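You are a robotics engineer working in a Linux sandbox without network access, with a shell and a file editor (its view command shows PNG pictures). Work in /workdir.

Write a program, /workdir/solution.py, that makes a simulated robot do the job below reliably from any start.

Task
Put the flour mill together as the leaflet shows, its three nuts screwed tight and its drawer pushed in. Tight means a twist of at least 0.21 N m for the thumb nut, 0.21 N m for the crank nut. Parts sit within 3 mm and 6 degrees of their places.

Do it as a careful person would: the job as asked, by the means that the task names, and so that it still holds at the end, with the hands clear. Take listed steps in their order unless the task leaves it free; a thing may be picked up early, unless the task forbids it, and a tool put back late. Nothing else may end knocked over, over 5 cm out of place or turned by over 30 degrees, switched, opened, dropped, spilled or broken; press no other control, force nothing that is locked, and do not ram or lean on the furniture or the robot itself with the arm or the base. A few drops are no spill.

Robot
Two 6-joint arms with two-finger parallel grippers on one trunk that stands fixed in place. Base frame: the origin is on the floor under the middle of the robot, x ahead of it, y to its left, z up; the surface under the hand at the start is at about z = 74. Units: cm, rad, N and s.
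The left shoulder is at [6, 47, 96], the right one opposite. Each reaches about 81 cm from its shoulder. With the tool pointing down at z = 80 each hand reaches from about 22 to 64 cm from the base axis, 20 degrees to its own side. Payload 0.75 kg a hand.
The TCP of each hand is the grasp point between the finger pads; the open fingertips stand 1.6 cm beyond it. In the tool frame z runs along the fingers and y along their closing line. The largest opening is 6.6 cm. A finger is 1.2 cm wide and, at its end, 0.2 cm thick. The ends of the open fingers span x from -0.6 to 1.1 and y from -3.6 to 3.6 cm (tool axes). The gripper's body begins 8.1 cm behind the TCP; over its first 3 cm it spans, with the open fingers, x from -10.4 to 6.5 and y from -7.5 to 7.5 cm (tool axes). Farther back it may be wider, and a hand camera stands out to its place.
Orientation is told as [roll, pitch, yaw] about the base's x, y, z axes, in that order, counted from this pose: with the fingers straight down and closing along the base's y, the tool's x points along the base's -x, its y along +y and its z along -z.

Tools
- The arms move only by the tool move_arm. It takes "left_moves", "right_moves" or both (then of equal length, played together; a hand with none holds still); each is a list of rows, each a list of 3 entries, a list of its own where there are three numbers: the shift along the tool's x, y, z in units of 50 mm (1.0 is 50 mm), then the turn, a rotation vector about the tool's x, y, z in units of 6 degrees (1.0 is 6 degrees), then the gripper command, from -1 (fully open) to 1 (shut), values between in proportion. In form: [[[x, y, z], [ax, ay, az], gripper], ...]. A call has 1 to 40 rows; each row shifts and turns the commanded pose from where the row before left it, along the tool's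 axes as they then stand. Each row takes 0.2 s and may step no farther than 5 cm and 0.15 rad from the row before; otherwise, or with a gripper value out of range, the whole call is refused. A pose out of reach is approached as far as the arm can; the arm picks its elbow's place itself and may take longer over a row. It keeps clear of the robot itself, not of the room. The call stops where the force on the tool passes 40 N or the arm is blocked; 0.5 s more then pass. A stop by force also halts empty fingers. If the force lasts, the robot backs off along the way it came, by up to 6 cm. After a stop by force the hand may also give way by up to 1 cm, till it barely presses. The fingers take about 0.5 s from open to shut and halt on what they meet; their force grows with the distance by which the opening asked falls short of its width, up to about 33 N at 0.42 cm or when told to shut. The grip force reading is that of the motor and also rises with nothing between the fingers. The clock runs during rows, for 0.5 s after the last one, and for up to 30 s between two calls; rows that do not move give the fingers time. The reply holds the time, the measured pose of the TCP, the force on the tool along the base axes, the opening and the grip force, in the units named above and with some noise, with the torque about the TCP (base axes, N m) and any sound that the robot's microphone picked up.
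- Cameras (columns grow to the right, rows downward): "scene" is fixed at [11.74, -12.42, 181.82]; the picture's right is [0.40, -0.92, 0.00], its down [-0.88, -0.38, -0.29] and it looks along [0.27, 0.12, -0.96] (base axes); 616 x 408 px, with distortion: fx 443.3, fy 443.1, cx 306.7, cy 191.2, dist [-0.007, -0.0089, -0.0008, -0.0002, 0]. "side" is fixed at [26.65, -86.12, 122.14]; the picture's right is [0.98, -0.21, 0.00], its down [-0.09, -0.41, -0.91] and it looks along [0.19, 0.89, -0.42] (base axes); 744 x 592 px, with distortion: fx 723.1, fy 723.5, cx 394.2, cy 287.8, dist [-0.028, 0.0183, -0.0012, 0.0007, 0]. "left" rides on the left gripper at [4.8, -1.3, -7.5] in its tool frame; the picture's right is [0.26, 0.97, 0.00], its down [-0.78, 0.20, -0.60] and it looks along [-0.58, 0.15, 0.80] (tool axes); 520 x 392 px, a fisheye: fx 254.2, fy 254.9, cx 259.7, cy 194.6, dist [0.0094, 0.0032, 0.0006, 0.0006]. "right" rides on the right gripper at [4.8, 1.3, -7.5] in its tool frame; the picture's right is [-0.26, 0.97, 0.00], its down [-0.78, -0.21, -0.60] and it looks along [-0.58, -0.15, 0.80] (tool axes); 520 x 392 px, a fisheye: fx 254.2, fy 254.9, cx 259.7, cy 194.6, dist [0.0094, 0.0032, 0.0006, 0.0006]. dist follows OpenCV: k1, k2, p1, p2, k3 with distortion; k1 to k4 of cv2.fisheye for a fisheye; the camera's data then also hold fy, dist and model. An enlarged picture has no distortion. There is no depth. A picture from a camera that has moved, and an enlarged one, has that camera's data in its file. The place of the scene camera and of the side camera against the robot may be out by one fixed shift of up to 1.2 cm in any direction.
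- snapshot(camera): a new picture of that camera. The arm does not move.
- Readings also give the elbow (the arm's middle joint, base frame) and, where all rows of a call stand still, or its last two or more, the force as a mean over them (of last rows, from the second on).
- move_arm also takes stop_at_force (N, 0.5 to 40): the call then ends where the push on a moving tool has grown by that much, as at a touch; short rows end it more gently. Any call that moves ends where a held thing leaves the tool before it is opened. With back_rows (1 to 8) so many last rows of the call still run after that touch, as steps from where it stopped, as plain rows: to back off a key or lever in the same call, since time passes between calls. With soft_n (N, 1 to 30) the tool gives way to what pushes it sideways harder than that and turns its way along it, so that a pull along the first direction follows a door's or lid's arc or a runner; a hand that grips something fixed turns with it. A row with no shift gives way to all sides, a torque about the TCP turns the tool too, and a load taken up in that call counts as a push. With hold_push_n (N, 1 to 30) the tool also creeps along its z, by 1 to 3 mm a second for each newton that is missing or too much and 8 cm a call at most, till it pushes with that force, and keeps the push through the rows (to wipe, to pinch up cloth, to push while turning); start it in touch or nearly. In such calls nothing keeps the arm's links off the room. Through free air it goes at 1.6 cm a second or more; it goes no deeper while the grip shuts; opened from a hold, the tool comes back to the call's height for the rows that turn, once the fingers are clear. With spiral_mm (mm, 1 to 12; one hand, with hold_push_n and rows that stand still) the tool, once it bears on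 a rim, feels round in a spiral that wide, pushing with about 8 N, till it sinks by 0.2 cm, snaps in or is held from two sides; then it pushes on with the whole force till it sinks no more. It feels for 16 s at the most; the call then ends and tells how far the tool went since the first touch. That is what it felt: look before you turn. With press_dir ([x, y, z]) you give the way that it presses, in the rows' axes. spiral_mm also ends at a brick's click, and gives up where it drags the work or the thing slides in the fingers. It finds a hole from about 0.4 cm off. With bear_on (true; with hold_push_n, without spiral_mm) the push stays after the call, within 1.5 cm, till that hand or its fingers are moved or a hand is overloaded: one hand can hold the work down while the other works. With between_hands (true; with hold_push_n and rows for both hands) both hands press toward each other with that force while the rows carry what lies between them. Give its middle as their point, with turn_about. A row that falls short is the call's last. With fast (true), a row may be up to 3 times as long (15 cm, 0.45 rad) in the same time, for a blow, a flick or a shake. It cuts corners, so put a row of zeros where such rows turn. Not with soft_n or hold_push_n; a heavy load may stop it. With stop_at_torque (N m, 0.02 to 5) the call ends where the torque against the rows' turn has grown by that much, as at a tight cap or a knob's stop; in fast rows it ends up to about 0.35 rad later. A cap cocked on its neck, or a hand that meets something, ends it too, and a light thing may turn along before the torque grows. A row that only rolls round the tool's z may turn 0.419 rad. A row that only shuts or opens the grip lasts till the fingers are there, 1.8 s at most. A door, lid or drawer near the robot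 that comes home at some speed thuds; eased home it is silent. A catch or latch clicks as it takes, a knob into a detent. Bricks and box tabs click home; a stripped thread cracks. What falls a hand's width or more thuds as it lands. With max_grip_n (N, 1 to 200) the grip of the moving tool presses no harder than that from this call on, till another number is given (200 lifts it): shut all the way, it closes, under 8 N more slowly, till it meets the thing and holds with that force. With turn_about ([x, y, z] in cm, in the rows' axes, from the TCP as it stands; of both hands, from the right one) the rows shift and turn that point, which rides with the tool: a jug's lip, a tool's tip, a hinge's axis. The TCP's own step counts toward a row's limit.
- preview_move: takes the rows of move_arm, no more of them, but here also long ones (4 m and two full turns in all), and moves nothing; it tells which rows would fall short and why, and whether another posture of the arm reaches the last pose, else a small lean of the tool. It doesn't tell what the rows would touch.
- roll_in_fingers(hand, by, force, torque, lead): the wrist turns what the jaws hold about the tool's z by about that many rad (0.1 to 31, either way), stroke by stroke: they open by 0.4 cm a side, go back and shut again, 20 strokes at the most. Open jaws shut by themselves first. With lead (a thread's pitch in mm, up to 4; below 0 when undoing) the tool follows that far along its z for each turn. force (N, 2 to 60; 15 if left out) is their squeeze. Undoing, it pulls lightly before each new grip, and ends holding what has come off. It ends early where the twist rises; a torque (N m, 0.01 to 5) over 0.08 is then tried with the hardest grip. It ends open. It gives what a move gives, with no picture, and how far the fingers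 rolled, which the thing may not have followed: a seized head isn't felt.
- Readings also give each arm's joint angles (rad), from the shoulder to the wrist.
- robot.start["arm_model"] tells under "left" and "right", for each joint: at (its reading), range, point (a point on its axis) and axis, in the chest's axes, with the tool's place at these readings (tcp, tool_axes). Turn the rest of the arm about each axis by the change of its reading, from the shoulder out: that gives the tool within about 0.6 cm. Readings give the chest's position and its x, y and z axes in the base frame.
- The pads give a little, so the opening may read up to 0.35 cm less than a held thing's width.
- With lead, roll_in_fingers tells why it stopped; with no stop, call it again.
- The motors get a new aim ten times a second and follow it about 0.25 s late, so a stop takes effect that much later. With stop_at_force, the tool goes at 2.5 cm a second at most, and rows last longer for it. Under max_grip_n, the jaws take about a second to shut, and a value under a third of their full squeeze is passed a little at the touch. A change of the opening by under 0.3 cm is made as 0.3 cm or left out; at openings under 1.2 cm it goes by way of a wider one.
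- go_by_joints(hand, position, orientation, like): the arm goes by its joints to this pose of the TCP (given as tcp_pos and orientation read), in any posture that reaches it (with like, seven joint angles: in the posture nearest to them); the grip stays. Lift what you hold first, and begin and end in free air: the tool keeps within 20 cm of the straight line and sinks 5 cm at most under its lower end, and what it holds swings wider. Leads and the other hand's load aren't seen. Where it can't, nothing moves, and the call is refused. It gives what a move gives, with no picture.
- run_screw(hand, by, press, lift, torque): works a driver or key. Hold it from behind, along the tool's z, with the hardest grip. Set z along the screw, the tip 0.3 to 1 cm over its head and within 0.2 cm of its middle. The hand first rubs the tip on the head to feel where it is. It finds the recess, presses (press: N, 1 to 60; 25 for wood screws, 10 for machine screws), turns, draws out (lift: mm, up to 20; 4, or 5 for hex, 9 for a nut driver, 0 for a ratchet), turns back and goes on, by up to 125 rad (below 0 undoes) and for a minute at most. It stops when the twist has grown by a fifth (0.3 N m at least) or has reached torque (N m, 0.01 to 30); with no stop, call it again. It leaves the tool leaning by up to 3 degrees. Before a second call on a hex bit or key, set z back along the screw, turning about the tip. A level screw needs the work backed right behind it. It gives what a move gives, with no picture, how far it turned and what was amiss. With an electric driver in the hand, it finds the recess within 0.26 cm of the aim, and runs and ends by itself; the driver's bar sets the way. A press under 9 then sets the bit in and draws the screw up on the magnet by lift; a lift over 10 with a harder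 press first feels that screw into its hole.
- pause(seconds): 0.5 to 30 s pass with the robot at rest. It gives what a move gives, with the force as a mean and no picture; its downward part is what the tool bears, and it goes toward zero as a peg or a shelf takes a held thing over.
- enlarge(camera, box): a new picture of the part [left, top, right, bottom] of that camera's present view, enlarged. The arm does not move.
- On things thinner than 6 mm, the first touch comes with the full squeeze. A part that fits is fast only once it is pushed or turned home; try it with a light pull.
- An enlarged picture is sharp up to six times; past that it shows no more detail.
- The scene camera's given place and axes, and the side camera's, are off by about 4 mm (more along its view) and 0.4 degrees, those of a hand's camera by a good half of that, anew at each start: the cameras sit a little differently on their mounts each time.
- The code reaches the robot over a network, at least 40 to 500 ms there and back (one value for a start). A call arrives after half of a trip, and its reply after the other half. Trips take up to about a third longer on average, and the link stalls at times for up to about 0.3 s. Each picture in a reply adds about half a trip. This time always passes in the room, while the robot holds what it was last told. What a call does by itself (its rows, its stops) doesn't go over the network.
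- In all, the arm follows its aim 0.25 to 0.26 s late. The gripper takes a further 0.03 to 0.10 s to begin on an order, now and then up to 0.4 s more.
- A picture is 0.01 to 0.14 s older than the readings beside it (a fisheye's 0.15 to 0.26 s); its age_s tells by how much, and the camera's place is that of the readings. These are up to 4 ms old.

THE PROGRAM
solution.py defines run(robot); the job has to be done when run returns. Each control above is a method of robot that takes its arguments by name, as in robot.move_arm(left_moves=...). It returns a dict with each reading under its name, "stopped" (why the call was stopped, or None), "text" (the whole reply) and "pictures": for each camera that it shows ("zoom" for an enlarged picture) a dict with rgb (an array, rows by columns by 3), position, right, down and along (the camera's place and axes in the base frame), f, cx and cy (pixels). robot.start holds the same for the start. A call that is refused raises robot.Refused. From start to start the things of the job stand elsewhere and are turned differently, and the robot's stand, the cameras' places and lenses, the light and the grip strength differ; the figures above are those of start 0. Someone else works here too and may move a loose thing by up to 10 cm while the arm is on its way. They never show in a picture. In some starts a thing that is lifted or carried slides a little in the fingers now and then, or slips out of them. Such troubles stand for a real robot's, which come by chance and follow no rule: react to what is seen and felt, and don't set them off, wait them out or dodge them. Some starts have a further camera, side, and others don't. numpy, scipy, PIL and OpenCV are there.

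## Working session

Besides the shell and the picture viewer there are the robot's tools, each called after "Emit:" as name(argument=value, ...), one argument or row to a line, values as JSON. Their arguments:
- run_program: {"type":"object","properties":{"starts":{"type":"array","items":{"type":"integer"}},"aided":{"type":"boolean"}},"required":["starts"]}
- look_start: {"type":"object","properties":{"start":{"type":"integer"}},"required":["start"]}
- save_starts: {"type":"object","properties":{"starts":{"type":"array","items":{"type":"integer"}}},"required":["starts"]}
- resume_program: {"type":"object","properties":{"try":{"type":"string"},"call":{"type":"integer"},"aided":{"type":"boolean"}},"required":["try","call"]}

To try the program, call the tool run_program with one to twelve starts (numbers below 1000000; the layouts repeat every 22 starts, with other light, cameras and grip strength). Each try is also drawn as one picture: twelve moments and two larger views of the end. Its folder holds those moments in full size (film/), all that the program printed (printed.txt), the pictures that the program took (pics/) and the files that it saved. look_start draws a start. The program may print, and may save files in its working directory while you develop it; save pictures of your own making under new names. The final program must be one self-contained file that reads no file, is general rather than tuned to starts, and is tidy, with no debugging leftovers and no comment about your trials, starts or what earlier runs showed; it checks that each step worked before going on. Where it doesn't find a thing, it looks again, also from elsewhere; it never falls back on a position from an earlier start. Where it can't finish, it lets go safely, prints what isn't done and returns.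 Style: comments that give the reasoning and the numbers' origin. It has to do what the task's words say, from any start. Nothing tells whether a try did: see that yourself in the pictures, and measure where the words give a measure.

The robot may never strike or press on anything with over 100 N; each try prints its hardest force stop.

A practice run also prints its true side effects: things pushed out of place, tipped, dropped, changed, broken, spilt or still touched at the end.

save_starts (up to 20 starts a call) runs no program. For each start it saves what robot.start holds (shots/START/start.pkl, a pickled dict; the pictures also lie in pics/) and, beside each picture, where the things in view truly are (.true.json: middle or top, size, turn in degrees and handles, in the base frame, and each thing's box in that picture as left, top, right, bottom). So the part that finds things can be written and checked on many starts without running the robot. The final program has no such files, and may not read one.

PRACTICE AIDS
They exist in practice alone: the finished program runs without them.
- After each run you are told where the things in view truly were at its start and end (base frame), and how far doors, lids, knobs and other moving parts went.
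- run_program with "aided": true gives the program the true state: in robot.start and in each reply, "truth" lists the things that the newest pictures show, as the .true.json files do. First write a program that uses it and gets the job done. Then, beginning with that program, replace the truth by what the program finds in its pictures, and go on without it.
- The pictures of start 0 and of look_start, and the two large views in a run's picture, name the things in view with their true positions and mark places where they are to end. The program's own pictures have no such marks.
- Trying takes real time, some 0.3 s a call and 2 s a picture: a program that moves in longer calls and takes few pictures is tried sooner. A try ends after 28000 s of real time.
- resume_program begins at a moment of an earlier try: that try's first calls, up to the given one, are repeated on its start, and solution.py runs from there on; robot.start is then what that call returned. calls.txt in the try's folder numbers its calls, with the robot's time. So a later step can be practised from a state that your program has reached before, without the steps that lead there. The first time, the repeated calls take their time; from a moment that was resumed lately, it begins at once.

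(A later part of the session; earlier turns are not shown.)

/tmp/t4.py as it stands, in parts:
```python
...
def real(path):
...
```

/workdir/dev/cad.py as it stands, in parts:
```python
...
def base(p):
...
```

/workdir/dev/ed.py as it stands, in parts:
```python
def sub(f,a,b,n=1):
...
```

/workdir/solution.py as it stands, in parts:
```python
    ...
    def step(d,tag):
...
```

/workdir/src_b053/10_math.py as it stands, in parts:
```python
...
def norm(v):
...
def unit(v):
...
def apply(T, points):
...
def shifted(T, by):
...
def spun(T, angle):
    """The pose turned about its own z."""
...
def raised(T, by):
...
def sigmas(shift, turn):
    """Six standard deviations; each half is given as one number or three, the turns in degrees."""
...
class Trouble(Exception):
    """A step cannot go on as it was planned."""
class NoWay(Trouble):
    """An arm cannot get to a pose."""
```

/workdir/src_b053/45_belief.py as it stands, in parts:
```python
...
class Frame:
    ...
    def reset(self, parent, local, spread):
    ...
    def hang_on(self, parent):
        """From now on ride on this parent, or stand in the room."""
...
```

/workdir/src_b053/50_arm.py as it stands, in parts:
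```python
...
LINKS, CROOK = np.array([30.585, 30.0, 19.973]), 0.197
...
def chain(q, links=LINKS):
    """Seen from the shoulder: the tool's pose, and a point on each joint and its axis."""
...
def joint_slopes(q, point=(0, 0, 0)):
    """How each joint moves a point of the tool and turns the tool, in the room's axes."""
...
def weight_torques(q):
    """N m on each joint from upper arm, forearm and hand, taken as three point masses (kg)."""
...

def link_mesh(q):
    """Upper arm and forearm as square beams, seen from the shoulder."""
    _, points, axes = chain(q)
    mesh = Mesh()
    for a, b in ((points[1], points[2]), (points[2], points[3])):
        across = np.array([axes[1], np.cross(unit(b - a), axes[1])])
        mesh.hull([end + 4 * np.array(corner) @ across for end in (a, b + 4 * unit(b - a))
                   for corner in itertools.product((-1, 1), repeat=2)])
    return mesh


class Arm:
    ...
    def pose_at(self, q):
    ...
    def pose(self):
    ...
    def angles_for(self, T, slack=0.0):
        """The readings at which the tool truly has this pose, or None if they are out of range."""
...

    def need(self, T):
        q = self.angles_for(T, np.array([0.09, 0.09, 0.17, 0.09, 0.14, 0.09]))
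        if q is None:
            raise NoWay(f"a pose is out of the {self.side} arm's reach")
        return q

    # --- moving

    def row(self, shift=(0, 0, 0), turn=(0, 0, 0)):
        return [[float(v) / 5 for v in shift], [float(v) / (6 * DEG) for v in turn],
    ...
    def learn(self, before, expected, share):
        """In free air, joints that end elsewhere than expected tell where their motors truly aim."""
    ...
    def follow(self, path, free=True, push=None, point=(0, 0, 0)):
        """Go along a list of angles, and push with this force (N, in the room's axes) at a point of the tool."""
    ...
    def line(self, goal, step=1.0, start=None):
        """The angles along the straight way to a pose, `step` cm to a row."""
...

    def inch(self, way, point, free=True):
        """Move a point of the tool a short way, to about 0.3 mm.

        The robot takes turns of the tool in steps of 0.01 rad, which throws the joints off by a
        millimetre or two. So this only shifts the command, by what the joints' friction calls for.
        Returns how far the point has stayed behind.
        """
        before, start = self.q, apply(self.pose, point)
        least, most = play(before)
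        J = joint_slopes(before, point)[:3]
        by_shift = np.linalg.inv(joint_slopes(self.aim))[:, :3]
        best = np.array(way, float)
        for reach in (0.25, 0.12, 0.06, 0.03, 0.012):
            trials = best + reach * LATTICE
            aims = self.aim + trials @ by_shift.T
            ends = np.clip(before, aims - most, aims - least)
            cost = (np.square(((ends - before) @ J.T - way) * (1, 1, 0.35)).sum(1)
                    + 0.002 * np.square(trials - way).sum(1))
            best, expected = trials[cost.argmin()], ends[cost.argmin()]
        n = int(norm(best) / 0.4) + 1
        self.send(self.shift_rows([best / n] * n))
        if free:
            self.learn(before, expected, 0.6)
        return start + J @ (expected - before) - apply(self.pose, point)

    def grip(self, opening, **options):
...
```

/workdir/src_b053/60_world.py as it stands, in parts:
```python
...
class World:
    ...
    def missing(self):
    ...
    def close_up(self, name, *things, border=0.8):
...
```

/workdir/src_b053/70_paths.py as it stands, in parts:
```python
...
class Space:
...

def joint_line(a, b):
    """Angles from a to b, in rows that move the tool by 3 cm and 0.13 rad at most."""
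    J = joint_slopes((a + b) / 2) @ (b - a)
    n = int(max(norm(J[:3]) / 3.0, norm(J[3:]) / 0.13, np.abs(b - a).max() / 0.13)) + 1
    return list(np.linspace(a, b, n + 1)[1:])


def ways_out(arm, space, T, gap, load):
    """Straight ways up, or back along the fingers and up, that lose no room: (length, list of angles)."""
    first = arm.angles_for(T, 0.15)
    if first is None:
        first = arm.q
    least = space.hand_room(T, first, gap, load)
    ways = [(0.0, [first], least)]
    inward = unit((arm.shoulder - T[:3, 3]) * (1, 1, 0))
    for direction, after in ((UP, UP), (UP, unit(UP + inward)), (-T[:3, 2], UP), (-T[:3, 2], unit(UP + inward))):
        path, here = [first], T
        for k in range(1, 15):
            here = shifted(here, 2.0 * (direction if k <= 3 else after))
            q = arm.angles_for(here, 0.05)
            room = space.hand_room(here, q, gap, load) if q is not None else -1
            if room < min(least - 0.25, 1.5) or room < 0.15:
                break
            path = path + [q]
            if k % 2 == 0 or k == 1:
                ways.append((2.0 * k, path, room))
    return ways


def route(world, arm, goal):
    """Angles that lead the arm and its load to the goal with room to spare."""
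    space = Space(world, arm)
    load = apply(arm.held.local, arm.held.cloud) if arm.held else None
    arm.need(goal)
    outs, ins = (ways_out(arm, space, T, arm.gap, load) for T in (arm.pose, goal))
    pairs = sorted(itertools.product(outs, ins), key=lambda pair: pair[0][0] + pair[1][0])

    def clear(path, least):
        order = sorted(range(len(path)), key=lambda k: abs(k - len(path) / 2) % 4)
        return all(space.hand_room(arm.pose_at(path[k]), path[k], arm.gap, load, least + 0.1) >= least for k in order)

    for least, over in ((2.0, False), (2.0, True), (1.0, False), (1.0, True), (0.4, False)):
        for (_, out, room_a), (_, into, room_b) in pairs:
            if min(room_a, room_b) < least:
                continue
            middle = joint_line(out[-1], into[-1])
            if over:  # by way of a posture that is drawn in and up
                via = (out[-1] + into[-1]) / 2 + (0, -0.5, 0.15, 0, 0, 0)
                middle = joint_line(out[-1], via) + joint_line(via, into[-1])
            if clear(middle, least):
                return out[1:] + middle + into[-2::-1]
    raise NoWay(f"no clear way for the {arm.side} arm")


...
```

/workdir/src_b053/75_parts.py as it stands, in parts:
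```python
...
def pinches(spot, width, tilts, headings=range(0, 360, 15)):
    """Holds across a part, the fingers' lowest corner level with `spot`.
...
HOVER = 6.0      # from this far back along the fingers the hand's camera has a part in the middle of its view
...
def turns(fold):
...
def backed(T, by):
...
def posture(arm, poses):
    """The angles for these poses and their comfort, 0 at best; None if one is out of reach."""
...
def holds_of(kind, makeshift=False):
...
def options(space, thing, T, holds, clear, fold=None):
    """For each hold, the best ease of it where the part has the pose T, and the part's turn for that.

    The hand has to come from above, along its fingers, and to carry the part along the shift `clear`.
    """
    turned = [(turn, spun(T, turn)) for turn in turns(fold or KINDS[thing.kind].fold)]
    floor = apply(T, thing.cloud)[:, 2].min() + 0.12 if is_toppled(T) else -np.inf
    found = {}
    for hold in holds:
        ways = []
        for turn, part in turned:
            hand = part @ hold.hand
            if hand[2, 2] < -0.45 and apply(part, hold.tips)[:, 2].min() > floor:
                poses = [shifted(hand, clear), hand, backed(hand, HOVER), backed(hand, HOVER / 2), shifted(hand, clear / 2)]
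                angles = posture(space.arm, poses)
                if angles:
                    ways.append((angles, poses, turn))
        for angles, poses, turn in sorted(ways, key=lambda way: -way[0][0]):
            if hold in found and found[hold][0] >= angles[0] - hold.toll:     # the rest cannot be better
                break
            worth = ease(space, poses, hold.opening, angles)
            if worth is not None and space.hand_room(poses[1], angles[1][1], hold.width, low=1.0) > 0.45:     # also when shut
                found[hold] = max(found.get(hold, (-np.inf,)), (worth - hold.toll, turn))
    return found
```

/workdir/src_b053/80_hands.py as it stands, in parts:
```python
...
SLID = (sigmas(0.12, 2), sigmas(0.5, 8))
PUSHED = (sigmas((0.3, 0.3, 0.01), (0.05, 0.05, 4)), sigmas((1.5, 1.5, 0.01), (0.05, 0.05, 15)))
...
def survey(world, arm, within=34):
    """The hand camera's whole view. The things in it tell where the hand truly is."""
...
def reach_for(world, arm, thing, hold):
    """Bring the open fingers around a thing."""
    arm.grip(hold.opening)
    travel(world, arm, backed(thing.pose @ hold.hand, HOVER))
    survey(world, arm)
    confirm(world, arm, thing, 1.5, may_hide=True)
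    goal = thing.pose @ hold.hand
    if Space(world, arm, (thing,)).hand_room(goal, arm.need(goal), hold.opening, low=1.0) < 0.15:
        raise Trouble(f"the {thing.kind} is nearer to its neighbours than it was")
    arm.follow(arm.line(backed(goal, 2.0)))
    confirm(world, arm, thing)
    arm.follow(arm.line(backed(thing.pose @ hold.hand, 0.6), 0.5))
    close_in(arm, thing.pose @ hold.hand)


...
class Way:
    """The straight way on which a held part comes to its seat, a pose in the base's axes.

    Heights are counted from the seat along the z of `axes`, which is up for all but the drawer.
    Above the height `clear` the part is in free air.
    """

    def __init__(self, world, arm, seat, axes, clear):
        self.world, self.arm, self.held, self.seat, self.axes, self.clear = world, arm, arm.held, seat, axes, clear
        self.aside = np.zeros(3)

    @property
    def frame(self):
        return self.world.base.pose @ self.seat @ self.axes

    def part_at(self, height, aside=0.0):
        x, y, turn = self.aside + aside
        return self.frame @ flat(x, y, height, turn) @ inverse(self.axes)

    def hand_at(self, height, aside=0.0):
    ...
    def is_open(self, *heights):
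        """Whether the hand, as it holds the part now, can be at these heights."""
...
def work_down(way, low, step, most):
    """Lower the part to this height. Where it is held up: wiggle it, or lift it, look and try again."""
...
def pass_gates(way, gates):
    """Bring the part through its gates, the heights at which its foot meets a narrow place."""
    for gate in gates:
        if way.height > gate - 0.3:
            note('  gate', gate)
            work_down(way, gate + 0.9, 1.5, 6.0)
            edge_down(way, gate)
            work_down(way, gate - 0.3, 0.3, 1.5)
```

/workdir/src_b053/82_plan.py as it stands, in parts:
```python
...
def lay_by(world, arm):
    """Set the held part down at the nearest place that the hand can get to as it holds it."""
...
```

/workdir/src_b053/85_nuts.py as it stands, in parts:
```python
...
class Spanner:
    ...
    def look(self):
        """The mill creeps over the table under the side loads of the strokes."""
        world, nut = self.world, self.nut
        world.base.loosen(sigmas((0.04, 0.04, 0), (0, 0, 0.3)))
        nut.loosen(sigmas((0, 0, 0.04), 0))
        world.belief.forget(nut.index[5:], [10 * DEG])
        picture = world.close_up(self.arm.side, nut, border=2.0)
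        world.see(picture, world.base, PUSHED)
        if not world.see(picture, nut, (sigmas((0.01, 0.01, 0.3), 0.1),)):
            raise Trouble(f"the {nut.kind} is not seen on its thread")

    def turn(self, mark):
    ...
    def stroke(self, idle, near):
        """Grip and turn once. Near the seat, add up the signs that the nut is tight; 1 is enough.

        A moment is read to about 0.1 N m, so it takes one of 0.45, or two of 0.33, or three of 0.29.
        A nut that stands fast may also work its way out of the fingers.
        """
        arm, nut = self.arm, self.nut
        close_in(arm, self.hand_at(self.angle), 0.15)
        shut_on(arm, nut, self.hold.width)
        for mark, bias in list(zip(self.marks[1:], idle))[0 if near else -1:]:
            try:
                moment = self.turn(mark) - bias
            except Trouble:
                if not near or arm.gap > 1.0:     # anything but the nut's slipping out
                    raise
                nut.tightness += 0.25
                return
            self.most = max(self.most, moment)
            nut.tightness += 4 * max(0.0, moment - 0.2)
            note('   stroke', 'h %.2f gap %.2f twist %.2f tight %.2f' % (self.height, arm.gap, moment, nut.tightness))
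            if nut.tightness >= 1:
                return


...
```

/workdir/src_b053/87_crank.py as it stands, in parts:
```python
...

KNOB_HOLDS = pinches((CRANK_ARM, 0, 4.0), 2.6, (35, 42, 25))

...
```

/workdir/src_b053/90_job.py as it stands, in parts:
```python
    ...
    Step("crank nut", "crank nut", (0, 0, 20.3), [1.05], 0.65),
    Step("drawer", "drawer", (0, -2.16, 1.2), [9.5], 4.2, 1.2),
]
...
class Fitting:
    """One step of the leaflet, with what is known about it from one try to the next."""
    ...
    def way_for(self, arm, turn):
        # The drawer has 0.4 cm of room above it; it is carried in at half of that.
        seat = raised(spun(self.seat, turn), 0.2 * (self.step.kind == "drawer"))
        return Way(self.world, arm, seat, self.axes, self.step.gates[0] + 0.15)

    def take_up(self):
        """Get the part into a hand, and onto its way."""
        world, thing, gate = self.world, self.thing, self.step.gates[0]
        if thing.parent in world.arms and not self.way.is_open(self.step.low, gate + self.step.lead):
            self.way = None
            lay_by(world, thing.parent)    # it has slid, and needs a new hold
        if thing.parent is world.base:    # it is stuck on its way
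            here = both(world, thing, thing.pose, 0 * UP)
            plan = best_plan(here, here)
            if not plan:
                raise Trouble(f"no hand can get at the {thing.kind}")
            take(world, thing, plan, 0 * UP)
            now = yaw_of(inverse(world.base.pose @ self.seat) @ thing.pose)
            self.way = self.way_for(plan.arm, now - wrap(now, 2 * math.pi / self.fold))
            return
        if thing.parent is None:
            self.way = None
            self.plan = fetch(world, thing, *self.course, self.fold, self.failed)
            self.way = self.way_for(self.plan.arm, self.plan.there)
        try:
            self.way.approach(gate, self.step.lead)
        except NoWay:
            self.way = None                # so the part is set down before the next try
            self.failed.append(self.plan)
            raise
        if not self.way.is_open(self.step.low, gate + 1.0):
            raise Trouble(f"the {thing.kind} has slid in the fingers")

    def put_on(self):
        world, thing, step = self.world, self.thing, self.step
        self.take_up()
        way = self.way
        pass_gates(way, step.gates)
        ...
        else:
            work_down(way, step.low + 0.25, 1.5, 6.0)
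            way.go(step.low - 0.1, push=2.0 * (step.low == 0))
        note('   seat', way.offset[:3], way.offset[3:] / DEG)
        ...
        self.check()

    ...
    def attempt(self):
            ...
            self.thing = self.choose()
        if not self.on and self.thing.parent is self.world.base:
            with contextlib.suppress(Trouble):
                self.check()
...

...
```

```bash
cd /workdir; sed -n '/^def look_for\|^def find_all/,$p' src/81_find.py | head -120; grep -n "^def \|^class " src/81_find.py; cat dev/dry.py
```

```text
def find_all(world):
    """Find whatever is not known: from the fixed cameras, and then with the hands' cameras from above."""
    if not world.things:
        world.base = [world.add(kind, KINDS[kind].mesh()) for kind in KIT][0]
    if not world.missing():
        return
    facing = yaw_of(world.base.pose)
    park(world, *world.arms)
    for thing in world.things:     # one thing that has been moved may not be the only one
        if thing.known and thing.parent is None and world.look("scene", thing, PUSHED[:1]) is False:
            thing.known = False
    sought = world.missing()
    for name in ("scene", "side"):
        if world.missing() and name in world.cameras:
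            Search(world, name).run()
    toppled = [thing for thing in world.missing() if thing in world.loose() and not thing.fell]
    for thing in toppled:     # something may have knocked it over
        thing.fell = world.table is not None
    if any(thing.fell for thing in toppled):
        Search(world, "scene").run()
    for y in (0, -25, 25, -50, 45):
        arm = world.arms[y < 0]
        if world.missing():
            park(world, world.other(arm))
            travel(world, arm, lookout(arm, np.array((44.0, y, TABLE))))
            survey(world, arm, 48)
            Search(world, arm.side).run()
    for thing in world.missing():
        if thing.kind not in ("board", "leaflet"):     # the job can be done without these
            raise Trouble(f"the {thing.kind} is nowhere to be seen")
        world.things.remove(thing)
    if world.table is None:
        mark_out(world)
    elif abs(wrap(yaw_of(world.base.pose) - facing)) > math.pi / 2:
        world.base.relabel(math.pi)
    for thing in sought:
        if thing.fell and (thing.mesh.radius < 3 or is_toppled(thing.pose)):
            look_closer(world, thing)
29:def spots(xs, ys, spacing):
34:def colours_at(picture, points):
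42:def table_colour(picture):
47:def likeness(rgb, white, colour):
53:def coats(thing, seen, most):
62:def blend(body, knob=None):
67:def ring_around(pixels, pad, count=30):
77:class Search:
220:def is_alike(thing, A, B):
226:def lookout(arm, target):
233:def look_closer(world, thing):
257:def faces_front(world, picture):
276:def get_bearings(world):
296:def first_run(marks, flags, default):
301:def mark_out(world):
317:def fence_off(world, kit, front, edge):
325:def find_all(world):
"""The whole program without physics: the arms go where they are told.  dry.py SEED[:step] ...; env SHAKE=n moves things at random."""
import sys; sys.path.insert(0,'/workdir/dev')
import lib, layouts, traceback
from lib import *
class Fake:
    def __init__(s,start): s.start=start; s.clock=0
    def __getstate__(s): return dict(clock=s.clock)
W={}
def follow(s,path,free=True,push=None,point=None):
    s.q=np.array(path[-1]); s._pose=None; s.aim=s.q.copy(); s.robot.clock+=0.2*len(path)+0.8
    nut=[t for t in W['w'].things if 'nut' in t.kind and t.parent is W['w'].base]
    s.reply=dict(s.reply); s.reply[s.side+'_moment']=[0,0,0.5*(s.opening==0 and any(t.local[2,3]<{'thumb nut':17.37,'crank nut':20.31}[t.kind] for t in nut))]
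def inch(s,way,point,free=True): follow(s,[s.need(shifted(s.pose,way))])
def grip(s,opening,**k): s.opening=min(opening,WIDEST); s.gap=s.opening; s.robot.clock+=1.5
Arm.follow,Arm.inch,Arm.grip=follow,inch,grip
Arm.rest=Arm.relax=Arm.settle=lambda s:None
World.shoot=lambda s,*a,**k:1
def see(s,p,t,moves=()): t.support=1; return True
World.see=see; World.set_camera=lambda s,a:None
def shut(arm,thing,width): arm.opening=0; arm.gap=width
lib.shut_on=shut; lib.has_width=lambda a,w:True; lib.PITCH=0.6
def find(w):
    W['w']=w; seed=W['seed']
    if not w.things:
        tr=list(layouts.truth_of(seed)); get=lambda n:[t for t in tr if t['name']==n]
        if not get('mill parts board'):
            br,sp=true_pose(get('bridge bar')[0]),true_pose(get('spindle')[0])
            B=min((spun(br,a)@pose((3,7.5,0)) for a in (0,math.pi)),key=lambda B:norm(apply(B,(7,7,0))[:2]-sp[:2,3]))
            tr.append(dict(name='mill parts board',centre=B[:3,3],foot_top_z=[74,76],yaw=yaw_of(B)/DEG,tilt=0))
        if seed==10: tr.append(dict(name='flour mill leaflet',centre=[65.8,-25.8,0],foot_top_z=[74,0],yaw=-90,tilt=0))
        truth_find(w,tr)
        if os.environ.get('SHAKE'): shake(w,seed+1000*int(os.environ['SHAKE']))
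        points=np.concatenate([apply(t.pose,t.cloud) for t in w.things if t.kind!='leaflet'])
        lib.fence_off(w,points[:,:2],w.base.pose[0,3]-(17 if seed==10 else 21),min(points[:,1].min()-1,[-59,-56,-65,-51,-51,-69,-65,-50,-54,-65,-71,-71,-56,-61,-62,-60,-70,-60,-56,-52,-59,-61][seed%22]))
    for t in w.things: t.known=True
def shake(w,seed):
    rng=np.random.default_rng(seed)
    for a in w.arms: a.hidden[:]=rng.normal(size=len(HIDDEN))*HIDDEN; a._pose=None
    for t in w.things:
        if t.kind in ('housing','hopper','crank','drawer','thumb nut'):
            for _ in range(50):
                T=shifted(t.pose@pose(t.mesh.middle*(1,1,0))@flat(0,0,0,rng.uniform(0,6.28))@pose(-t.mesh.middle*(1,1,0)),np.r_[rng.uniform(-7,7,2),0]); p=apply(T,t.cloud)[:,:2]
                o=cKDTree(np.concatenate([apply(u.pose,u.cloud)[:,:2] for u in w.things if u is not t]))
                if p[:,0].min()>25.5 and o.query(p)[0].min()>1.5: t.reset(None,T,PUSHED[0]); break
lib.find_all=find; lib.TRIES=1; lib.get_bearings=lambda w:None
t0=[time.process_time()]
def note(*a):
    if a[0].strip().split()[0] in ('take','aside','base','swing','crank','#####'):
        if a[0]=='#####':
            os.makedirs('/tmp/dry',exist_ok=True)
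            for arm in a[2].arms: arm.reply={k:v for k,v in arm.reply.items() if k!='pictures'}
            for c in a[2].cameras.values(): c.lens=None
            pickle.dump(a[2],open('/tmp/dry/%d_%s.pkl'%(W['seed'],a[1].replace(' ','_')),'wb')); a=(a[1],)
        print('  ',*[x.round(0) if isinstance(x,np.ndarray) else x for x in a],'(%.0fs)'%(time.process_time()-t0[0]),flush=True); t0[0]=time.process_time()
lib.note=note
_W=World.__init__; ALL=list(STEPS); _prepare=lib.prepare; _place=lib.place_base
def get(seed,step):
    w=W['w']=pickle.load(open('/tmp/dry/%d_%s.pkl'%(seed,step),'rb')); W['seed']=seed; return w
def dry(seed,step=None):
    W['seed']=seed; r=Fake(pickle.load(open(f'/workdir/shots/{seed}/start.pkl','rb')))
    def init(s,r): _W(s,r); W['w']=s
    World.__init__=init; lib.World=World; lib.STEPS=ALL; lib.prepare=_prepare; lib.place_base=_place
    if step:
        w=get(seed,step); r=w.robot; lib.World=lambda r:w; lib.prepare=lib.place_base=lambda w:None
        lib.STEPS=ALL[[s.name.replace(' ','_') for s in ALL].index(step):]
    if os.environ.get('BASE'): lib.STEPS=[]; lib.turn_crank=lambda *a:None
    print('=== layout',seed)
    try: lib.run(r)
    except Exception: traceback.print_exc(file=sys.stdout)
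    print('clock %.0f'%r.clock)
def why(arm,space,poses,gap):
    out=[]
    for T in poses:
        q=arm.angles_for(T)
        if q is None:
            q,b=unchain(shifted(T,-arm.shoulder)); return 'far%.1f'%b if b else 'j'+''.join(str(k) for k in np.flatnonzero((q<LEAST)|(q>MOST)))
    for k,T in enumerate(poses):
        q=arm.angles_for(T); r=space.hand_room(T,q,gap,most=2.0,low=1.0)
        if r<0.45:
            h=np.concatenate([apply(T,arm.palm_cloud),apply(T,finger_cloud(round(gap,1)))]); d,i=space.tree.query(h)
            if off_shelf(h)<=r+1e-6: return 'shelf'
            if off_shelf(link_spine(arm,q))-LINK_RADIUS<=r+1e-6: return 'shelfL'
            p=space.tree.data[i[d.argmin()]]; return 'room%d(%d,%d,%d)'%(k,*p)
    return '%.1f'%ease(space,poses,gap)
def explain(w,thing,T=None,clear=LIFT,fold=None,every=1):
    T=thing.pose if T is None else T
    for arm in w.arms:
        space=Space(w,arm,without=(thing,w.other(arm))); c=collections.Counter()
        for hold,turn in itertools.product(holds_of(thing.kind),turns(fold or KINDS[thing.kind].fold)):
            hand=spun(T,turn)@hold.hand
            r=why(arm,space,[hand,backed(hand,HOVER/2),backed(hand,HOVER),shifted(hand,clear/2),shifted(hand,clear)],hold.opening)
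            if not r.startswith('far') or float(r[3:])<2: c[hold,round(turn/DEG),r]+=1
        print(arm.side,thing.kind,T[:3,3],round(yaw_of(T)/DEG),*['%s/%d:%s'%(k[0],k[1],k[2]) for k in list(c)[::every]])
if __name__=='__main__':
    for s in sys.argv[1:]: dry(int(s.split(':')[0]),(s.split(':')+[None])[1])
```

```bash
cd /workdir; cat > /tmp/e1.py <<'E'
import sys; sys.path.insert(0,'/workdir/dev')
from ed import sub
sub('50_arm.py','''def link_mesh(q):''','''def overload(q, thing):
    """By how many N m a thing in the hand takes the shoulder beyond the 15.2 that it raises briskly; it stalls near 16.

    Only the cast housing weighs enough for that: 4.7 N, by how far it makes the arm sag.
    """
    heavy = thing is not None and thing.kind == "housing"
    return max(0.0, weight_torques(q)[1] + 0.047 * norm(chain(q)[0][:2, 3]) - 15.2) if heavy else 0.0


def link_mesh(q):''')
sub('50_arm.py','''    def need(self, T):
        q = self.angles_for(T, np.array([0.09, 0.09, 0.17, 0.09, 0.14, 0.09]))
        if q is None:
            raise NoWay(f"a pose is out of the {self.side} arm's reach")
        return q
''','''    def need(self, T):
        """The angles for a pose that the arm is to take; it may fall short of it by up to a centimetre."""
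        inward = unit(self.shoulder - apply(T, (0, 0, -LINKS[2])))
        for short in np.linspace(0, 1, 6):
            q = self.angles_for(shifted(T, short * inward), np.array([0.09, 0.09, 0.13, 0.09, 0.14, 0.09]))
            if q is not None:
                return q
        raise NoWay(f"a pose is out of the {self.side} arm's reach")
''')
sub('50_arm.py','''    def inch(self, way, point, free=True):
        """Move a point of the tool a short way, to about 0.3 mm.

        The robot takes turns of the tool in steps of 0.01 rad, which throws the joints off by a
        millimetre or two. So this only shifts the command, by what the joints' friction calls for.
        Returns how far the point has stayed behind.
        """
        before, start = self.q, apply(self.pose, point)
''','''    def inch(self, way, point, free=True, lax=UP):
        """Move a point of the tool a short way, to about 0.3 mm; along the direction `lax` it matters less.

        The robot takes turns of the tool in steps of 0.01 rad, which throws the joints off by a
        millimetre or two. So this only shifts the command, by what the joints' friction calls for.
        """
        before, weights = self.q, np.eye(3) - 0.65 * np.outer(lax, lax)
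''')
sub('50_arm.py','''            cost = (np.square(((ends - before) @ J.T - way) * (1, 1, 0.35)).sum(1)
                    + 0.002 * np.square(trials - way).sum(1))
''','''            cost = np.square(((ends - before) @ J.T - way) @ weights).sum(1) + 0.002 * np.square(trials - way).sum(1)
''')
sub('50_arm.py','''            self.learn(before, expected, 0.6)
        return start + J @ (expected - before) - apply(self.pose, point)
''','''            self.learn(before, expected, 0.6)
''')
sub('70_paths.py','''def joint_line(a, b):
    """Angles from a to b, in rows that move the tool by 3 cm and 0.13 rad at most."""
    J = joint_slopes((a + b) / 2) @ (b - a)
    n = int(max(norm(J[:3]) / 3.0, norm(J[3:]) / 0.13, np.abs(b - a).max() / 0.13)) + 1
''','''def joint_line(a, b, pace=1.0):
    """Angles from a to b, in rows that at full pace move the tool by 3 cm and 0.13 rad at most."""
    J = joint_slopes((a + b) / 2) @ (b - a)
    n = int(max(norm(J[:3]) / 3.0, norm(J[3:]) / 0.13, np.abs(b - a).max() / 0.13) / pace) + 1
''')
sub('70_paths.py','''def ways_out(arm, space, T, gap, load):
    """Straight ways up, or back along the fingers and up, that lose no room: (length, list of angles)."""
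    first = arm.angles_for(T, 0.15)
    if first is None:
        first = arm.q
    least''','''def ways_out(arm, space, first, load):
    """Straight ways up, or back along the fingers and up, that lose no room: (length, list of angles, room)."""
    T, gap = arm.pose_at(first), arm.gap
    least''')
sub('70_paths.py','''    arm.need(goal)
    outs, ins = (ways_out(arm, space, T, arm.gap, load) for T in (arm.pose, goal))
''','''    outs, ins = (ways_out(arm, space, q, load) for q in (arm.q, arm.need(goal)))
''')
sub('70_paths.py','''    for least, over in ((2.0, False), (2.0, True), (1.0, False), (1.0, True), (0.4, False)):
        for (_, out, room_a), (_, into, room_b) in pairs:
            if min(room_a, room_b) < least:
                continue
            middle = joint_line(out[-1], into[-1])
            if over:  # by way of a posture that is drawn in and up
                via = (out[-1] + into[-1]) / 2 + (0, -0.5, 0.15, 0, 0, 0)
                middle = joint_line(out[-1], via) + joint_line(via, into[-1])
            if clear(middle, least):
                return out[1:] + middle + into[-2::-1]
''','''    def strains(path):
        return any(b[1] < a[1] and overload(b, arm.held) > overload(arm.q, arm.held) for a, b in zip(path, path[1:]))

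    for (least, wary), over in itertools.product(((2.0, True), (2.0, False), (1.0, False), (0.4, False)), (False, True)):
        for (_, out, room_a), (_, into, room_b) in pairs:
            if min(room_a, room_b) < least:
                continue
            stops = [out[-1], into[-1]]
            if over:  # by way of a posture that is drawn in and up
                stops.insert(1, np.mean(stops, 0) + (0, -0.5, 0.15, 0, 0, 0))
            middle = [q for a, b in zip(stops, stops[1:]) for q in joint_line(a, b, least / 2)]     # slowly where it is narrow
            if not (wary and strains(middle)) and clear(middle, least):
                return out[1:] + middle + into[-2::-1]
''')
sub('75_parts.py','''                angles = posture(space.arm, poses)
                if angles:
                    ways.append((angles, poses, turn))
''','''                angles = posture(space.arm, poses)
                strain = overload(angles[1][0], thing) if angles else np.inf
                if strain < 0.8:
                    ways.append(((angles[0] - 3 * strain, angles[1]), poses, turn))
''')
E
python3 /tmp/e1.py; grep -n "\.inch(" src/*.py
cat > /tmp/t10.py <<'E'
import sys,glob; sys.path.insert(0,'/tmp')
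from t4 import *
for f in sorted(glob.glob('/workdir/runs/05[03]_*/state/*burr_housing.pkl')):
    w=real(f); F=Fitting(w,STEPS[3]); th=w.all('housing')[0]; goal,clear=F.course; out=[]
    for arm in w.arms:
        for hold in holds_of('housing'):
            if abs(hold.hand[1,2])>0.3 and abs(hold.hand[0,2])<0.01 and hold.hand[2,2]>-0.76:
                for turn in (0,math.pi):
                    hand=spun(goal,turn)@hold.hand; poses=[shifted(hand,clear),hand,backed(hand,HOVER)]
                    p=posture(arm,poses)
                    if p and p[0]>-4 and turn==0: out.append('%s%s %.1f e%.2f over %.2f/%.2f'%(arm.side[0],repr(hold)[1:7],p[0],np.array(p[1])[:,2].min(),overload(p[1][0],th),overload(p[1][1],th)))
    print(f[14:26],w.base.pose[:2,3].round(0),' | '.join(out))
E
OMP_NUM_THREADS=1 python3 /tmp/t10.py
```

```text
src/80_hands.py:48:        arm.inch(way, PAD)
src/80_hands.py:150:        self.arm.inch(self.part_at(height)[:3, 3] - self.held.pose[:3, 3], self.held.local[:3, 3], height > self.clear)
src/80_hands.py:161:                self.inch(goal)
src/80_hands.py:213:            way.inch(max(way.height - 0.35, gate + 0.2))
050_start68/ [47. -8.] r90,42  -0.3 e1.16 over 0.00/0.00 | r90,48  -0.4 e1.24 over 0.00/0.00
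050_start70/ [49.  6.] l90,42  -0.3 e1.04 over 0.00/0.00 | l90,48  -0.4 e1.13 over 0.00/0.00
050_start71/ [ 46. -10.] r90,42  -0.9 e1.36 over 0.00/0.00 | r90,48  -1.1 e1.44 over 0.00/0.00
050_start76/ [47. -6.] l-90,42 -0.7 e0.50 over 0.23/0.40 | l-90,48 -0.5 e0.69 over 0.00/0.18 | r90,42  -0.3 e0.96 over 0.00/0.00 | r90,48  -0.4 e1.03 over 0.00/0.00
050_start77/ [51. -5.] r90,42  -0.2 e0.83 over 0.00/0.00 | r90,48  -0.3 e0.93 over 0.00/0.00
050_start78/ [54.  1.] l90,42  -0.4 e0.64 over 0.00/0.07 | l90,48  -0.7 e0.81 over 0.00/0.00
050_start80/ [45. -5.] l90,48  -1.1 e0.44 over 0.06/0.24 | r90,42  -0.3 e1.03 over 0.00/0.00 | r90,48  -0.4 e1.11 over 0.00/0.00
050_start81/ [53.  2.] l90,42  -2.9 e0.26 over 0.46/0.53 | l90,48  -0.9 e0.50 over 0.17/0.37
050_start82/ [ 44. -11.] r90,42  -0.3 e1.22 over 0.00/0.00 | r90,48  -0.4 e1.27 over 0.00/0.00
050_start86/ [54.  3.] l90,42  -1.7 e0.36 over 0.27/0.39 | l90,48  -0.7 e0.56 over 0.00/0.23
050_start87/ [46. -9.] r90,42  -0.3 e1.24 over 0.00/0.00 | r90,48  -0.4 e1.32 over 0.00/0.00
053_start100 [54.  3.] r90,48  -1.0 e0.52 over 0.45/0.66
053_start103 [52.  2.] l90,48  -1.0 e0.46 over 0.25/0.44
053_start104 [ 44. -11.] r90,42  -0.3 e1.32 over 0.00/0.00 | r90,48  -0.4 e1.38 over 0.00/0.00
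053_start105 [48. -2.] l90,42  -1.1 e0.41 over 0.00/0.02 | l90,48  -0.7 e0.57 over 0.00/0.00 | r90,42  -0.3 e0.77 over 0.00/0.00 | r90,48  -0.4 e0.88 over 0.00/0.00
053_start107 [48.  8.] l-90,42 -0.3 e0.73 over 0.00/0.00 | l-90,48 -0.4 e0.80 over 0.00/0.00 | r90,42  -1.2 e0.41 over 0.55/0.67 | r90,48  -1.0 e0.65 over 0.18/0.43
053_start89/ [47.  4.] l90,42  -0.3 e0.92 over 0.00/0.00 | l90,48  -0.4 e1.01 over 0.00/0.00 | r90,48  -2.0 e0.34 over 0.38/0.50
053_start90/ [46. -9.] r90,42  -0.3 e1.16 over 0.00/0.00 | r90,48  -0.4 e1.24 over 0.00/0.00
053_start92/ [51.  5.] l90,42  -0.7 e1.06 over 0.00/0.00 | l90,48  -1.0 e1.17 over 0.00/0.00
053_start93/ [ 47. -11.] r90,42  -0.9 e1.36 over 0.00/0.00 | r90,48  -1.1 e1.45 over 0.00/0.00
053_start95/ [47.  8.] l90,42  -0.3 e1.14 over 0.00/0.00 | l90,48  -0.4 e1.22 over 0.00/0.00
053_start98/ [43. -5.] l-90,42 -0.8 e0.86 over 0.00/0.00 | l-90,48 -1.3 e1.00 over 0.00/0.00 | r90,42  -0.3 e0.93 over 0.00/0.00 | r90,48  -0.4 e1.00 over 0.00/0.00
053_start99/ [49. -7.] r90,42  -0.8 e1.18 over 0.00/0.00 | r90,48  -1.1 e1.28 over 0.00/0.00
```

```bash
cd /workdir; cat > /tmp/e2.py <<'E'
import sys; sys.path.insert(0,'/workdir/dev')
from ed import sub
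sub('80_hands.py','''    Above the height `clear` the part is in free air.
    """

    def __init__(self, world, arm, seat, axes, clear):
        self.world, self.arm, self.held, self.seat, self.axes, self.clear = world, arm, arm.held, seat, axes, clear
        self.aside = np.zeros(3)
''','''    Above the height `clear` the part is in free air. `nose` is the point of the part that goes first.
    """

    def __init__(self, world, arm, seat, axes, clear, nose=(0, 0, 0)):
        self.world, self.arm, self.held, self.seat, self.axes, self.clear = world, arm, arm.held, seat, axes, clear
        self.nose, self.aside = nose, np.zeros(3)
        # The longest step and the hardest push. The table bears a push from above; one from the side would shove the mill.
        self.pace = (1.5, 6.0) if self.frame[2, 2] > 0.9 else (0.45, 1.5)
''')
sub('80_hands.py','''        self.arm.inch(self.part_at(height)[:3, 3] - self.held.pose[:3, 3], self.held.local[:3, 3], height > self.clear)
''','''        self.arm.inch(apply(self.part_at(height), self.nose) - apply(self.held.pose, self.nose),
                      apply(self.held.local, self.nose), height > self.clear, self.frame[:3, 2])
''')
sub('80_hands.py','''            work_down(way, gate + 0.9, 1.5, 6.0)
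''','''            work_down(way, gate + 0.9, *way.pace)
''')
sub('90_job.py','''            work_down(way, step.low + 0.25, 1.5, 6.0)
''','''            work_down(way, step.low + 0.25, *way.pace)
''')
sub('90_job.py','''(0, -2.16, 1.2), [9.5], 4.2, 1.2),''','''(0, -2.16, 1.2), [9.5, 9.1], 4.2, 1.2),''')
sub('90_job.py','''        # The drawer has 0.4 cm of room above it; it is carried in at half of that.
        seat = raised(spun(self.seat, turn), 0.2 * (self.step.kind == "drawer"))
        return Way(self.world, arm, seat, self.axes, self.step.gates[0] + 0.15)
''','''        seat, nose = spun(self.seat, turn), (0, 0, 0)
        if self.step.kind == "drawer":     # it has 0.4 cm of room above it, and is carried in at half of that
            seat, nose = raised(seat, 0.2), (0, 6.05, 2.1)
        return Way(self.world, arm, seat, self.axes, self.step.gates[0] + 0.15, nose)
''')
sub('90_job.py','''        if thing.parent in world.arms and not self.way.is_open(self.step.low, gate + self.step.lead):
            self.way = None
            lay_by(world, thing.parent)    # it has slid, and needs a new hold
''','''        if thing.parent in world.arms and (self.plan in self.failed
                                           or not self.way.is_open(self.step.low, gate + self.step.lead)):
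            self.way = None
            lay_by(world, thing.parent)    # it needs a new hold
''')
sub('90_job.py','''        except NoWay:
            self.way = None                # so the part is set down before the next try
            self.failed.append(self.plan)
            raise
''','''        except Trouble:
            if self.way.arm.gap > 0.15:    # a part may slip out of the best of holds
                self.failed.append(self.plan)
            raise
''')
sub('90_job.py','''        if not self.on and self.thing.parent is self.world.base:
''','''        self.on = self.on and self.thing.parent is self.world.base
        if not self.on and self.thing.parent is self.world.base:
''')
sub('87_crank.py','''KNOB_HOLDS = pinches((CRANK_ARM, 0, 4.0), 2.6, (35, 42, 25))''','''KNOB_HOLDS = pinches((CRANK_ARM, 0, 4.0), 2.6, (35, 42, 25, 52, 62))''')
sub('85_nuts.py','''        """The mill creeps over the table under the side loads of the strokes."""''',
'''        """The mill creeps over the table under the side loads of the strokes, and the spindle leans in its bushings.

        Where a picture shows the nut poorly, the next grip tells whether it is there.
        """''')
sub('85_nuts.py','''        if not world.see(picture, nut, (sigmas((0.01, 0.01, 0.3), 0.1),)):
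            raise Trouble(f"the {nut.kind} is not seen on its thread")
''','''        return world.see(picture, nut, (sigmas((0.01, 0.01, 0.3), 0.1), sigmas((0.12, 0.12, 0.1), (0.5, 0.5, 15))))
''')
sub('85_nuts.py','''    survey(world, arm)
    spanner.look()
    arm.follow(arm.line(spanner.hand_at(marks[0]), 0.6))
''','''    survey(world, arm)
    if not (spanner.look() or spanner.look()):
        nut.known = False
        raise Trouble(f"the {nut.kind} is not seen on its thread")
    arm.follow(arm.line(spanner.hand_at(marks[0]), 0.6))
''')
sub('81_find.py','''def find_all(world):''','''def find_on_mill(world, thing):
    """A part that has been put on has most likely only turned, or moved with the mill."""
    local = thing.local
    for name in ("side", "scene"):
        if name in world.cameras:
            picture = world.close_up(name, world.base, border=CRANK_ARM)
            world.see(picture, world.base, PUSHED)
            for turn in sorted(map(wrap, turns(18 if thing.kind == "crank" else 1)), key=abs):
                thing.reset(world.base, spun(local, turn), sigmas(0.1, (1, 1, 10)))
                thing.known = bool(world.see(picture, thing, SLID[1:]))
                if thing.known:
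                    return
    thing.hang_on(None)
    thing.fell = True


def find_all(world):''')
sub('81_find.py','''            thing.known = False
    sought = world.missing()
''','''            thing.known = False
        elif not thing.known and thing.parent is world.base:
            find_on_mill(world, thing)
    sought = world.missing()
''')
E
python3 /tmp/e2.py; sed -n '/^class Fitting/,/^def holds_still/p' src/90_job.py | sed -n '45,75p'; sed -n 77,150p src/81_find.py
```

```text
        if self.step.kind == "drawer":     # it has 0.4 cm of room above it, and is carried in at half of that
            seat, nose = raised(seat, 0.2), (0, 6.05, 2.1)
        return Way(self.world, arm, seat, self.axes, self.step.gates[0] + 0.15, nose)

    def take_up(self):
        """Get the part into a hand, and onto its way."""
        world, thing, gate = self.world, self.thing, self.step.gates[0]
        if thing.parent in world.arms and (self.plan in self.failed
                                           or not self.way.is_open(self.step.low, gate + self.step.lead)):
            self.way = None
            lay_by(world, thing.parent)    # it needs a new hold
        if thing.parent is world.base:    # it is stuck on its way
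            here = both(world, thing, thing.pose, 0 * UP)
            plan = best_plan(here, here)
            if not plan:
                raise Trouble(f"no hand can get at the {thing.kind}")
            take(world, thing, plan, 0 * UP)
            now = yaw_of(inverse(world.base.pose @ self.seat) @ thing.pose)
            self.way = self.way_for(plan.arm, now - wrap(now, 2 * math.pi / self.fold))
            return
        if thing.parent is None:
            self.way = None
            self.plan = fetch(world, thing, *self.course, self.fold, self.failed)
            self.way = self.way_for(self.plan.arm, self.plan.there)
        try:
            self.way.approach(gate, self.step.lead)
        except Trouble:
            if self.way.arm.gap > 0.15:    # a part may slip out of the best of holds
                self.failed.append(self.plan)
            raise
        if not self.way.is_open(self.step.low, gate + 1.0):
class Search:
    """Looking for things in what one camera sees from where it is now."""

    def __init__(self, world, name):
        self.world, self.name = world, name
        self.whole = world.shoot(name)
        self.white = table_colour(self.whole)

    def ground(self, place):
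        """The height of what is under a place: the table or the board."""
        on_board = any(board.known and (np.abs(apply(inverse(board.pose), place)[:2]) < (12.5, 11)).all()
                       for board in self.world.all("board"))
        return TABLE + BOARD_TOP * on_board

    def is_taken(self, thing, T):
        """Whether a known thing fills this place."""
        points = apply(T, thing.cloud[::3])
        for other in self.world.things:
            if other.known and other.kind != "board" and norm(other.pose[:3, 3] - T[:3, 3]) < 30:
                apart = cKDTree(apply(other.pose, other.cloud)).query(points, distance_upper_bound=1)[0]
                if np.mean(apart < 0.5) > 0.25:
                    return True
        return False

    def slid(self, picture, colours, thing, T, reach):
        """The best score within `reach` cm of a pose, and the pose that has it."""
        eye = picture.camera.pose
        seen, shrink = inverse(eye) @ T, picture.width // colours[0].shape[1]
        middle = apply(seen, thing.mesh.middle)
        scale = picture.f / norm(middle)
        points, directions = outline(picture, thing.mesh, seen, None, max(2.0, 0.12 * scale * thing.mesh.radius), 100)
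        if len(points) < 12:
            return 0.0, T
        edges, steps = slide_scores(picture, *in_picture(picture, seen, points, directions), reach * scale, shrink)

        def share(layer, pixels):
            return slide([layer] * len(pixels), pixels, reach * scale, shrink)[0] if len(pixels) else 0.3
        inside = blend(*[share(layer, picture.project(apply(seen, points)))
                         for layer, points in zip(colours, coats(thing, seen, 70))])
        outside = share(colours[0], ring_around(picture.project(apply(seen, points)), 0.4 * scale + 2 * shrink))
        scores = (edges + 0.05) * (inside + 0.05) * (1 - 0.7 * outside)
        row, column = np.unravel_index(scores.argmax(), scores.shape)
        ray = eye[:3, :3] @ picture.ray(picture.project(middle) + steps[[column, row]])
        before = apply(eye, middle)
        return float(scores.max()), shifted(T, eye[:3, 3] + ray * (before[2] - eye[2, 3]) / min(ray[2], -0.05) - before)

    def colour_layers(self, picture, thing):
        """Where the picture has the thing's colours, other than on known things.

        It is shrunk so that a pixel is a twentieth of the thing's radius.
        """
        scale = picture.f / (picture.camera.pose[2, 3] - TABLE)
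        shrink = int(np.clip(scale * thing.mesh.radius / 20, 1, 4))
        size = picture.width // shrink, picture.height // shrink
        small, free = cv2.resize(picture.rgb, size, interpolation=cv2.INTER_AREA), np.ones(size[::-1], np.uint8)
        for other in self.world.things:
            if other.known and other.kind != "board":
                corners = apply(other.seen_from(picture.camera)[0], other.mesh.triangles)
                for triangle in picture.project(corners[corners[:, :, 2].min(1) > 2]) / shrink:
                    cv2.fillConvexPoly(free, np.round(np.clip(triangle, -9999, 9999)).astype(np.int32), 0)
        return [free * likeness(small, self.white, colour) for colour in COLOURS[thing.kind]]

    def in_slots(self, thing):
        colours = self.colour_layers(self.whole, thing)
        return [self.slid(self.whole, colours, thing, spun(board.pose, turn) @ pose(slot), 0.4)
                for board in self.world.all("board") if board.known
                for slot in SLOTS.get(thing.kind, ()) for turn in turns(2)]

    def anywhere(self, picture, thing, area=AREA):
        """Guesses from tiles so small that the thing looks alike all over each."""
        colours, mesh, eye = self.colour_layers(picture, thing), thing.mesh, picture.camera.pose
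        tile = (eye[2, 3] - TABLE) / 10 + mesh.radius / 4
        poses = attitudes(thing, max(0.6 / mesh.radius, 0.07), toppled=thing.fell)
        if thing.kind == "leaflet":      # it faces the robot
```

```bash
cd /workdir; export OMP_NUM_THREADS=1; (timeout 560 python3 dev/dry.py 0 2 4 6 8 10 12 14 16 18 20 > /tmp/dryA.txt 2>&1 &) ; timeout 560 python3 dev/dry.py 1 3 5 7 9 11 13 15 17 19 21 > /tmp/dryB.txt 2>&1; cat /tmp/dryA.txt /tmp/dryB.txt | grep "===\|clock\|Stopped\|put together\|Error\|take housing\|aside housing" | cut -c1-120 | paste -sd' ' | sed 's/=== /\n/g' | sed 's/  */ /g' | cut -c1-330
```

```text
layout 0 TypeError: inch() takes from 3 to 4 positional arguments but 5 were given clock 26 
layout 2 TypeError: inch() takes from 3 to 4 positional arguments but 5 were given clock 26 
layout 4 TypeError: inch() takes from 3 to 4 positional arguments but 5 were given clock 56 
layout 6 TypeError: inch() takes from 3 to 4 positional arguments but 5 were given clock 26 
layout 8 TypeError: inch() takes from 3 to 4 positional arguments but 5 were given clock 26 
layout 10 TypeError: inch() takes from 3 to 4 positional arguments but 5 were given clock 22 
layout 12 TypeError: inch() takes from 3 to 4 positional arguments but 5 were given clock 54 
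layout 14 TypeError: inch() takes from 3 to 4 positional arguments but 5 were given clock 27 
layout 16 TypeError: inch() takes from 3 to 4 positional arguments but 5 were given clock 24 
layout 18 TypeError: inch() takes from 3 to 4 positional arguments but 5 were given clock 26 
layout 20 TypeError: inch() takes from 3 to 4 positional arguments but 5 were given clock 29 
layout 1 TypeError: inch() takes from 3 to 4 positional arguments but 5 were given clock 30 
layout 3 TypeError: inch() takes from 3 to 4 positional arguments but 5 were given clock 30 
layout 5 TypeError: inch() takes from 3 to 4 positional arguments but 5 were given clock 54 
layout 7 TypeError: inch() takes from 3 to 4 positional arguments but 5 were given clock 25 
layout 9 TypeError: inch() takes from 3 to 4 positional arguments but 5 were given clock 26 
layout 11 TypeError: inch() takes from 3 to 4 positional arguments but 5 were given clock 77 
layout 13 TypeError: inch() takes from 3 to 4 positional arguments but 5 were given clock 26 
layout 15 TypeError: inch() takes from 3 to 4 positional arguments but 5 were given clock 51 
layout 17 TypeError: inch() takes from 3 to 4 positional arguments but 5 were given clock 25 
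layout 19 TypeError: inch() takes from 3 to 4 positional arguments but 5 were given clock 48 
layout 21 TypeError: inch() takes from 3 to 4 positional arguments but 5 were given clock 30
```

```bash
cd /workdir; export OMP_NUM_THREADS=1; sed -i 's/^def inch(s,way,point,free=True): /def inch(s,way,point,free=True,lax=None): /' dev/dry.py; (timeout 570 python3 dev/dry.py 0 2 4 6 8 10 12 14 16 18 20 > /tmp/dryA.txt 2>&1 &) ; timeout 570 python3 dev/dry.py 1 3 5 7 9 11 13 15 17 19 21 > /tmp/dryB.txt 2>&1; cat /tmp/dryA.txt /tmp/dryB.txt | grep "===\|clock\|Stopped\|put together\|Error\|take housing\|aside housing" | cut -c1-120 | paste -sd' ' | sed 's/=== /\n/g' | sed 's/  */ /g' | cut -c1-330
```

```text
layout 0 take housing left (-90,42 toll 0.0) -2.11 0 180 (2s) The mill is put together. clock 764 
layout 2 take housing right (-90,42 toll 0.0) -2.23 0 180 (2s) The mill is put together. clock 902 
layout 4 take housing left (90,42 toll 0.0) -2.56 0 0 (3s) The mill is put together. clock 800 
layout 6 take housing right (90,42 toll 0.0) -2.13 0 0 (2s) The mill is put together. clock 891 
layout 8 take housing right (90,42 toll 0.0) -2.15 180 0 (2s) The mill is put together. clock 741 
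layout 10 take housing right (-90,42 toll 0.0) -1.81 180 180 (2s) The mill is put together. clock 879 
layout 12 aside housing [ 46. -12.] 0 0 (23s) take housing right (-15,42 toll 0.0) -0.76 0 0 (0s) take housing right (-90,48 toll 0.3) -3.8 180 180 (22s) The mill is put together. clock 853 
layout 14 aside housing [ 31. -21.] 90 0 (12s) take housing right (15,42 toll 0.0) -0.82 180 180 (0s) take housing right (90,42 toll 0.0) -1.84 180 0 (1s) 
layout 1 aside housing [34. 12.] 112 0 (9s) take housing right (-30,35 toll 0.1) -1.63 180 0 (0s) take housing left (-90,42 toll 0.0) -1.78 0 180 (3s) The mill is put together. clock 785 
layout 3 aside housing [34. -9.] 68 0 (10s) take housing right (45,35 toll 0.1) -0.98 0 180 (0s) take housing left (-90,42 toll 0.0) -1.89 180 180 (2s) The mill is put together. clock 791 
layout 5 aside housing [ 43. -42.] 45 0 (35s) take housing right (0,42 toll 0.0) -0.78 180 180 (0s) take housing right (-90,42 toll 0.0) -2.41 0 180 (3s) The mill is put together. clock 970 
layout 7 aside housing [34. 0.] 68 0 (7s) take housing right (-90,42 toll 0.0) -1.02 0 0 (0s) take housing left (-90,42 toll 0.0) -2.51 0 180 (3s) The mill is put together. clock 814 
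layout 9 aside housing [34. -3.] 68 0 (25s) take housing left (-75,35 toll 0.1) -0.86 180 0 (0s) take housing right (90,42 toll 0.0) -1.72 180 0 (4s) The mill is put together. clock 851 
layout 11 aside housing [ 40. -30.] 23 0 (10s) take housing right (120,42 toll 0.0) -0.89 180 0 (0s) take housing right (90,42 toll 0.0) -1.82 180 0 (2s) The mill is put together. clock 976 
layout 13
```

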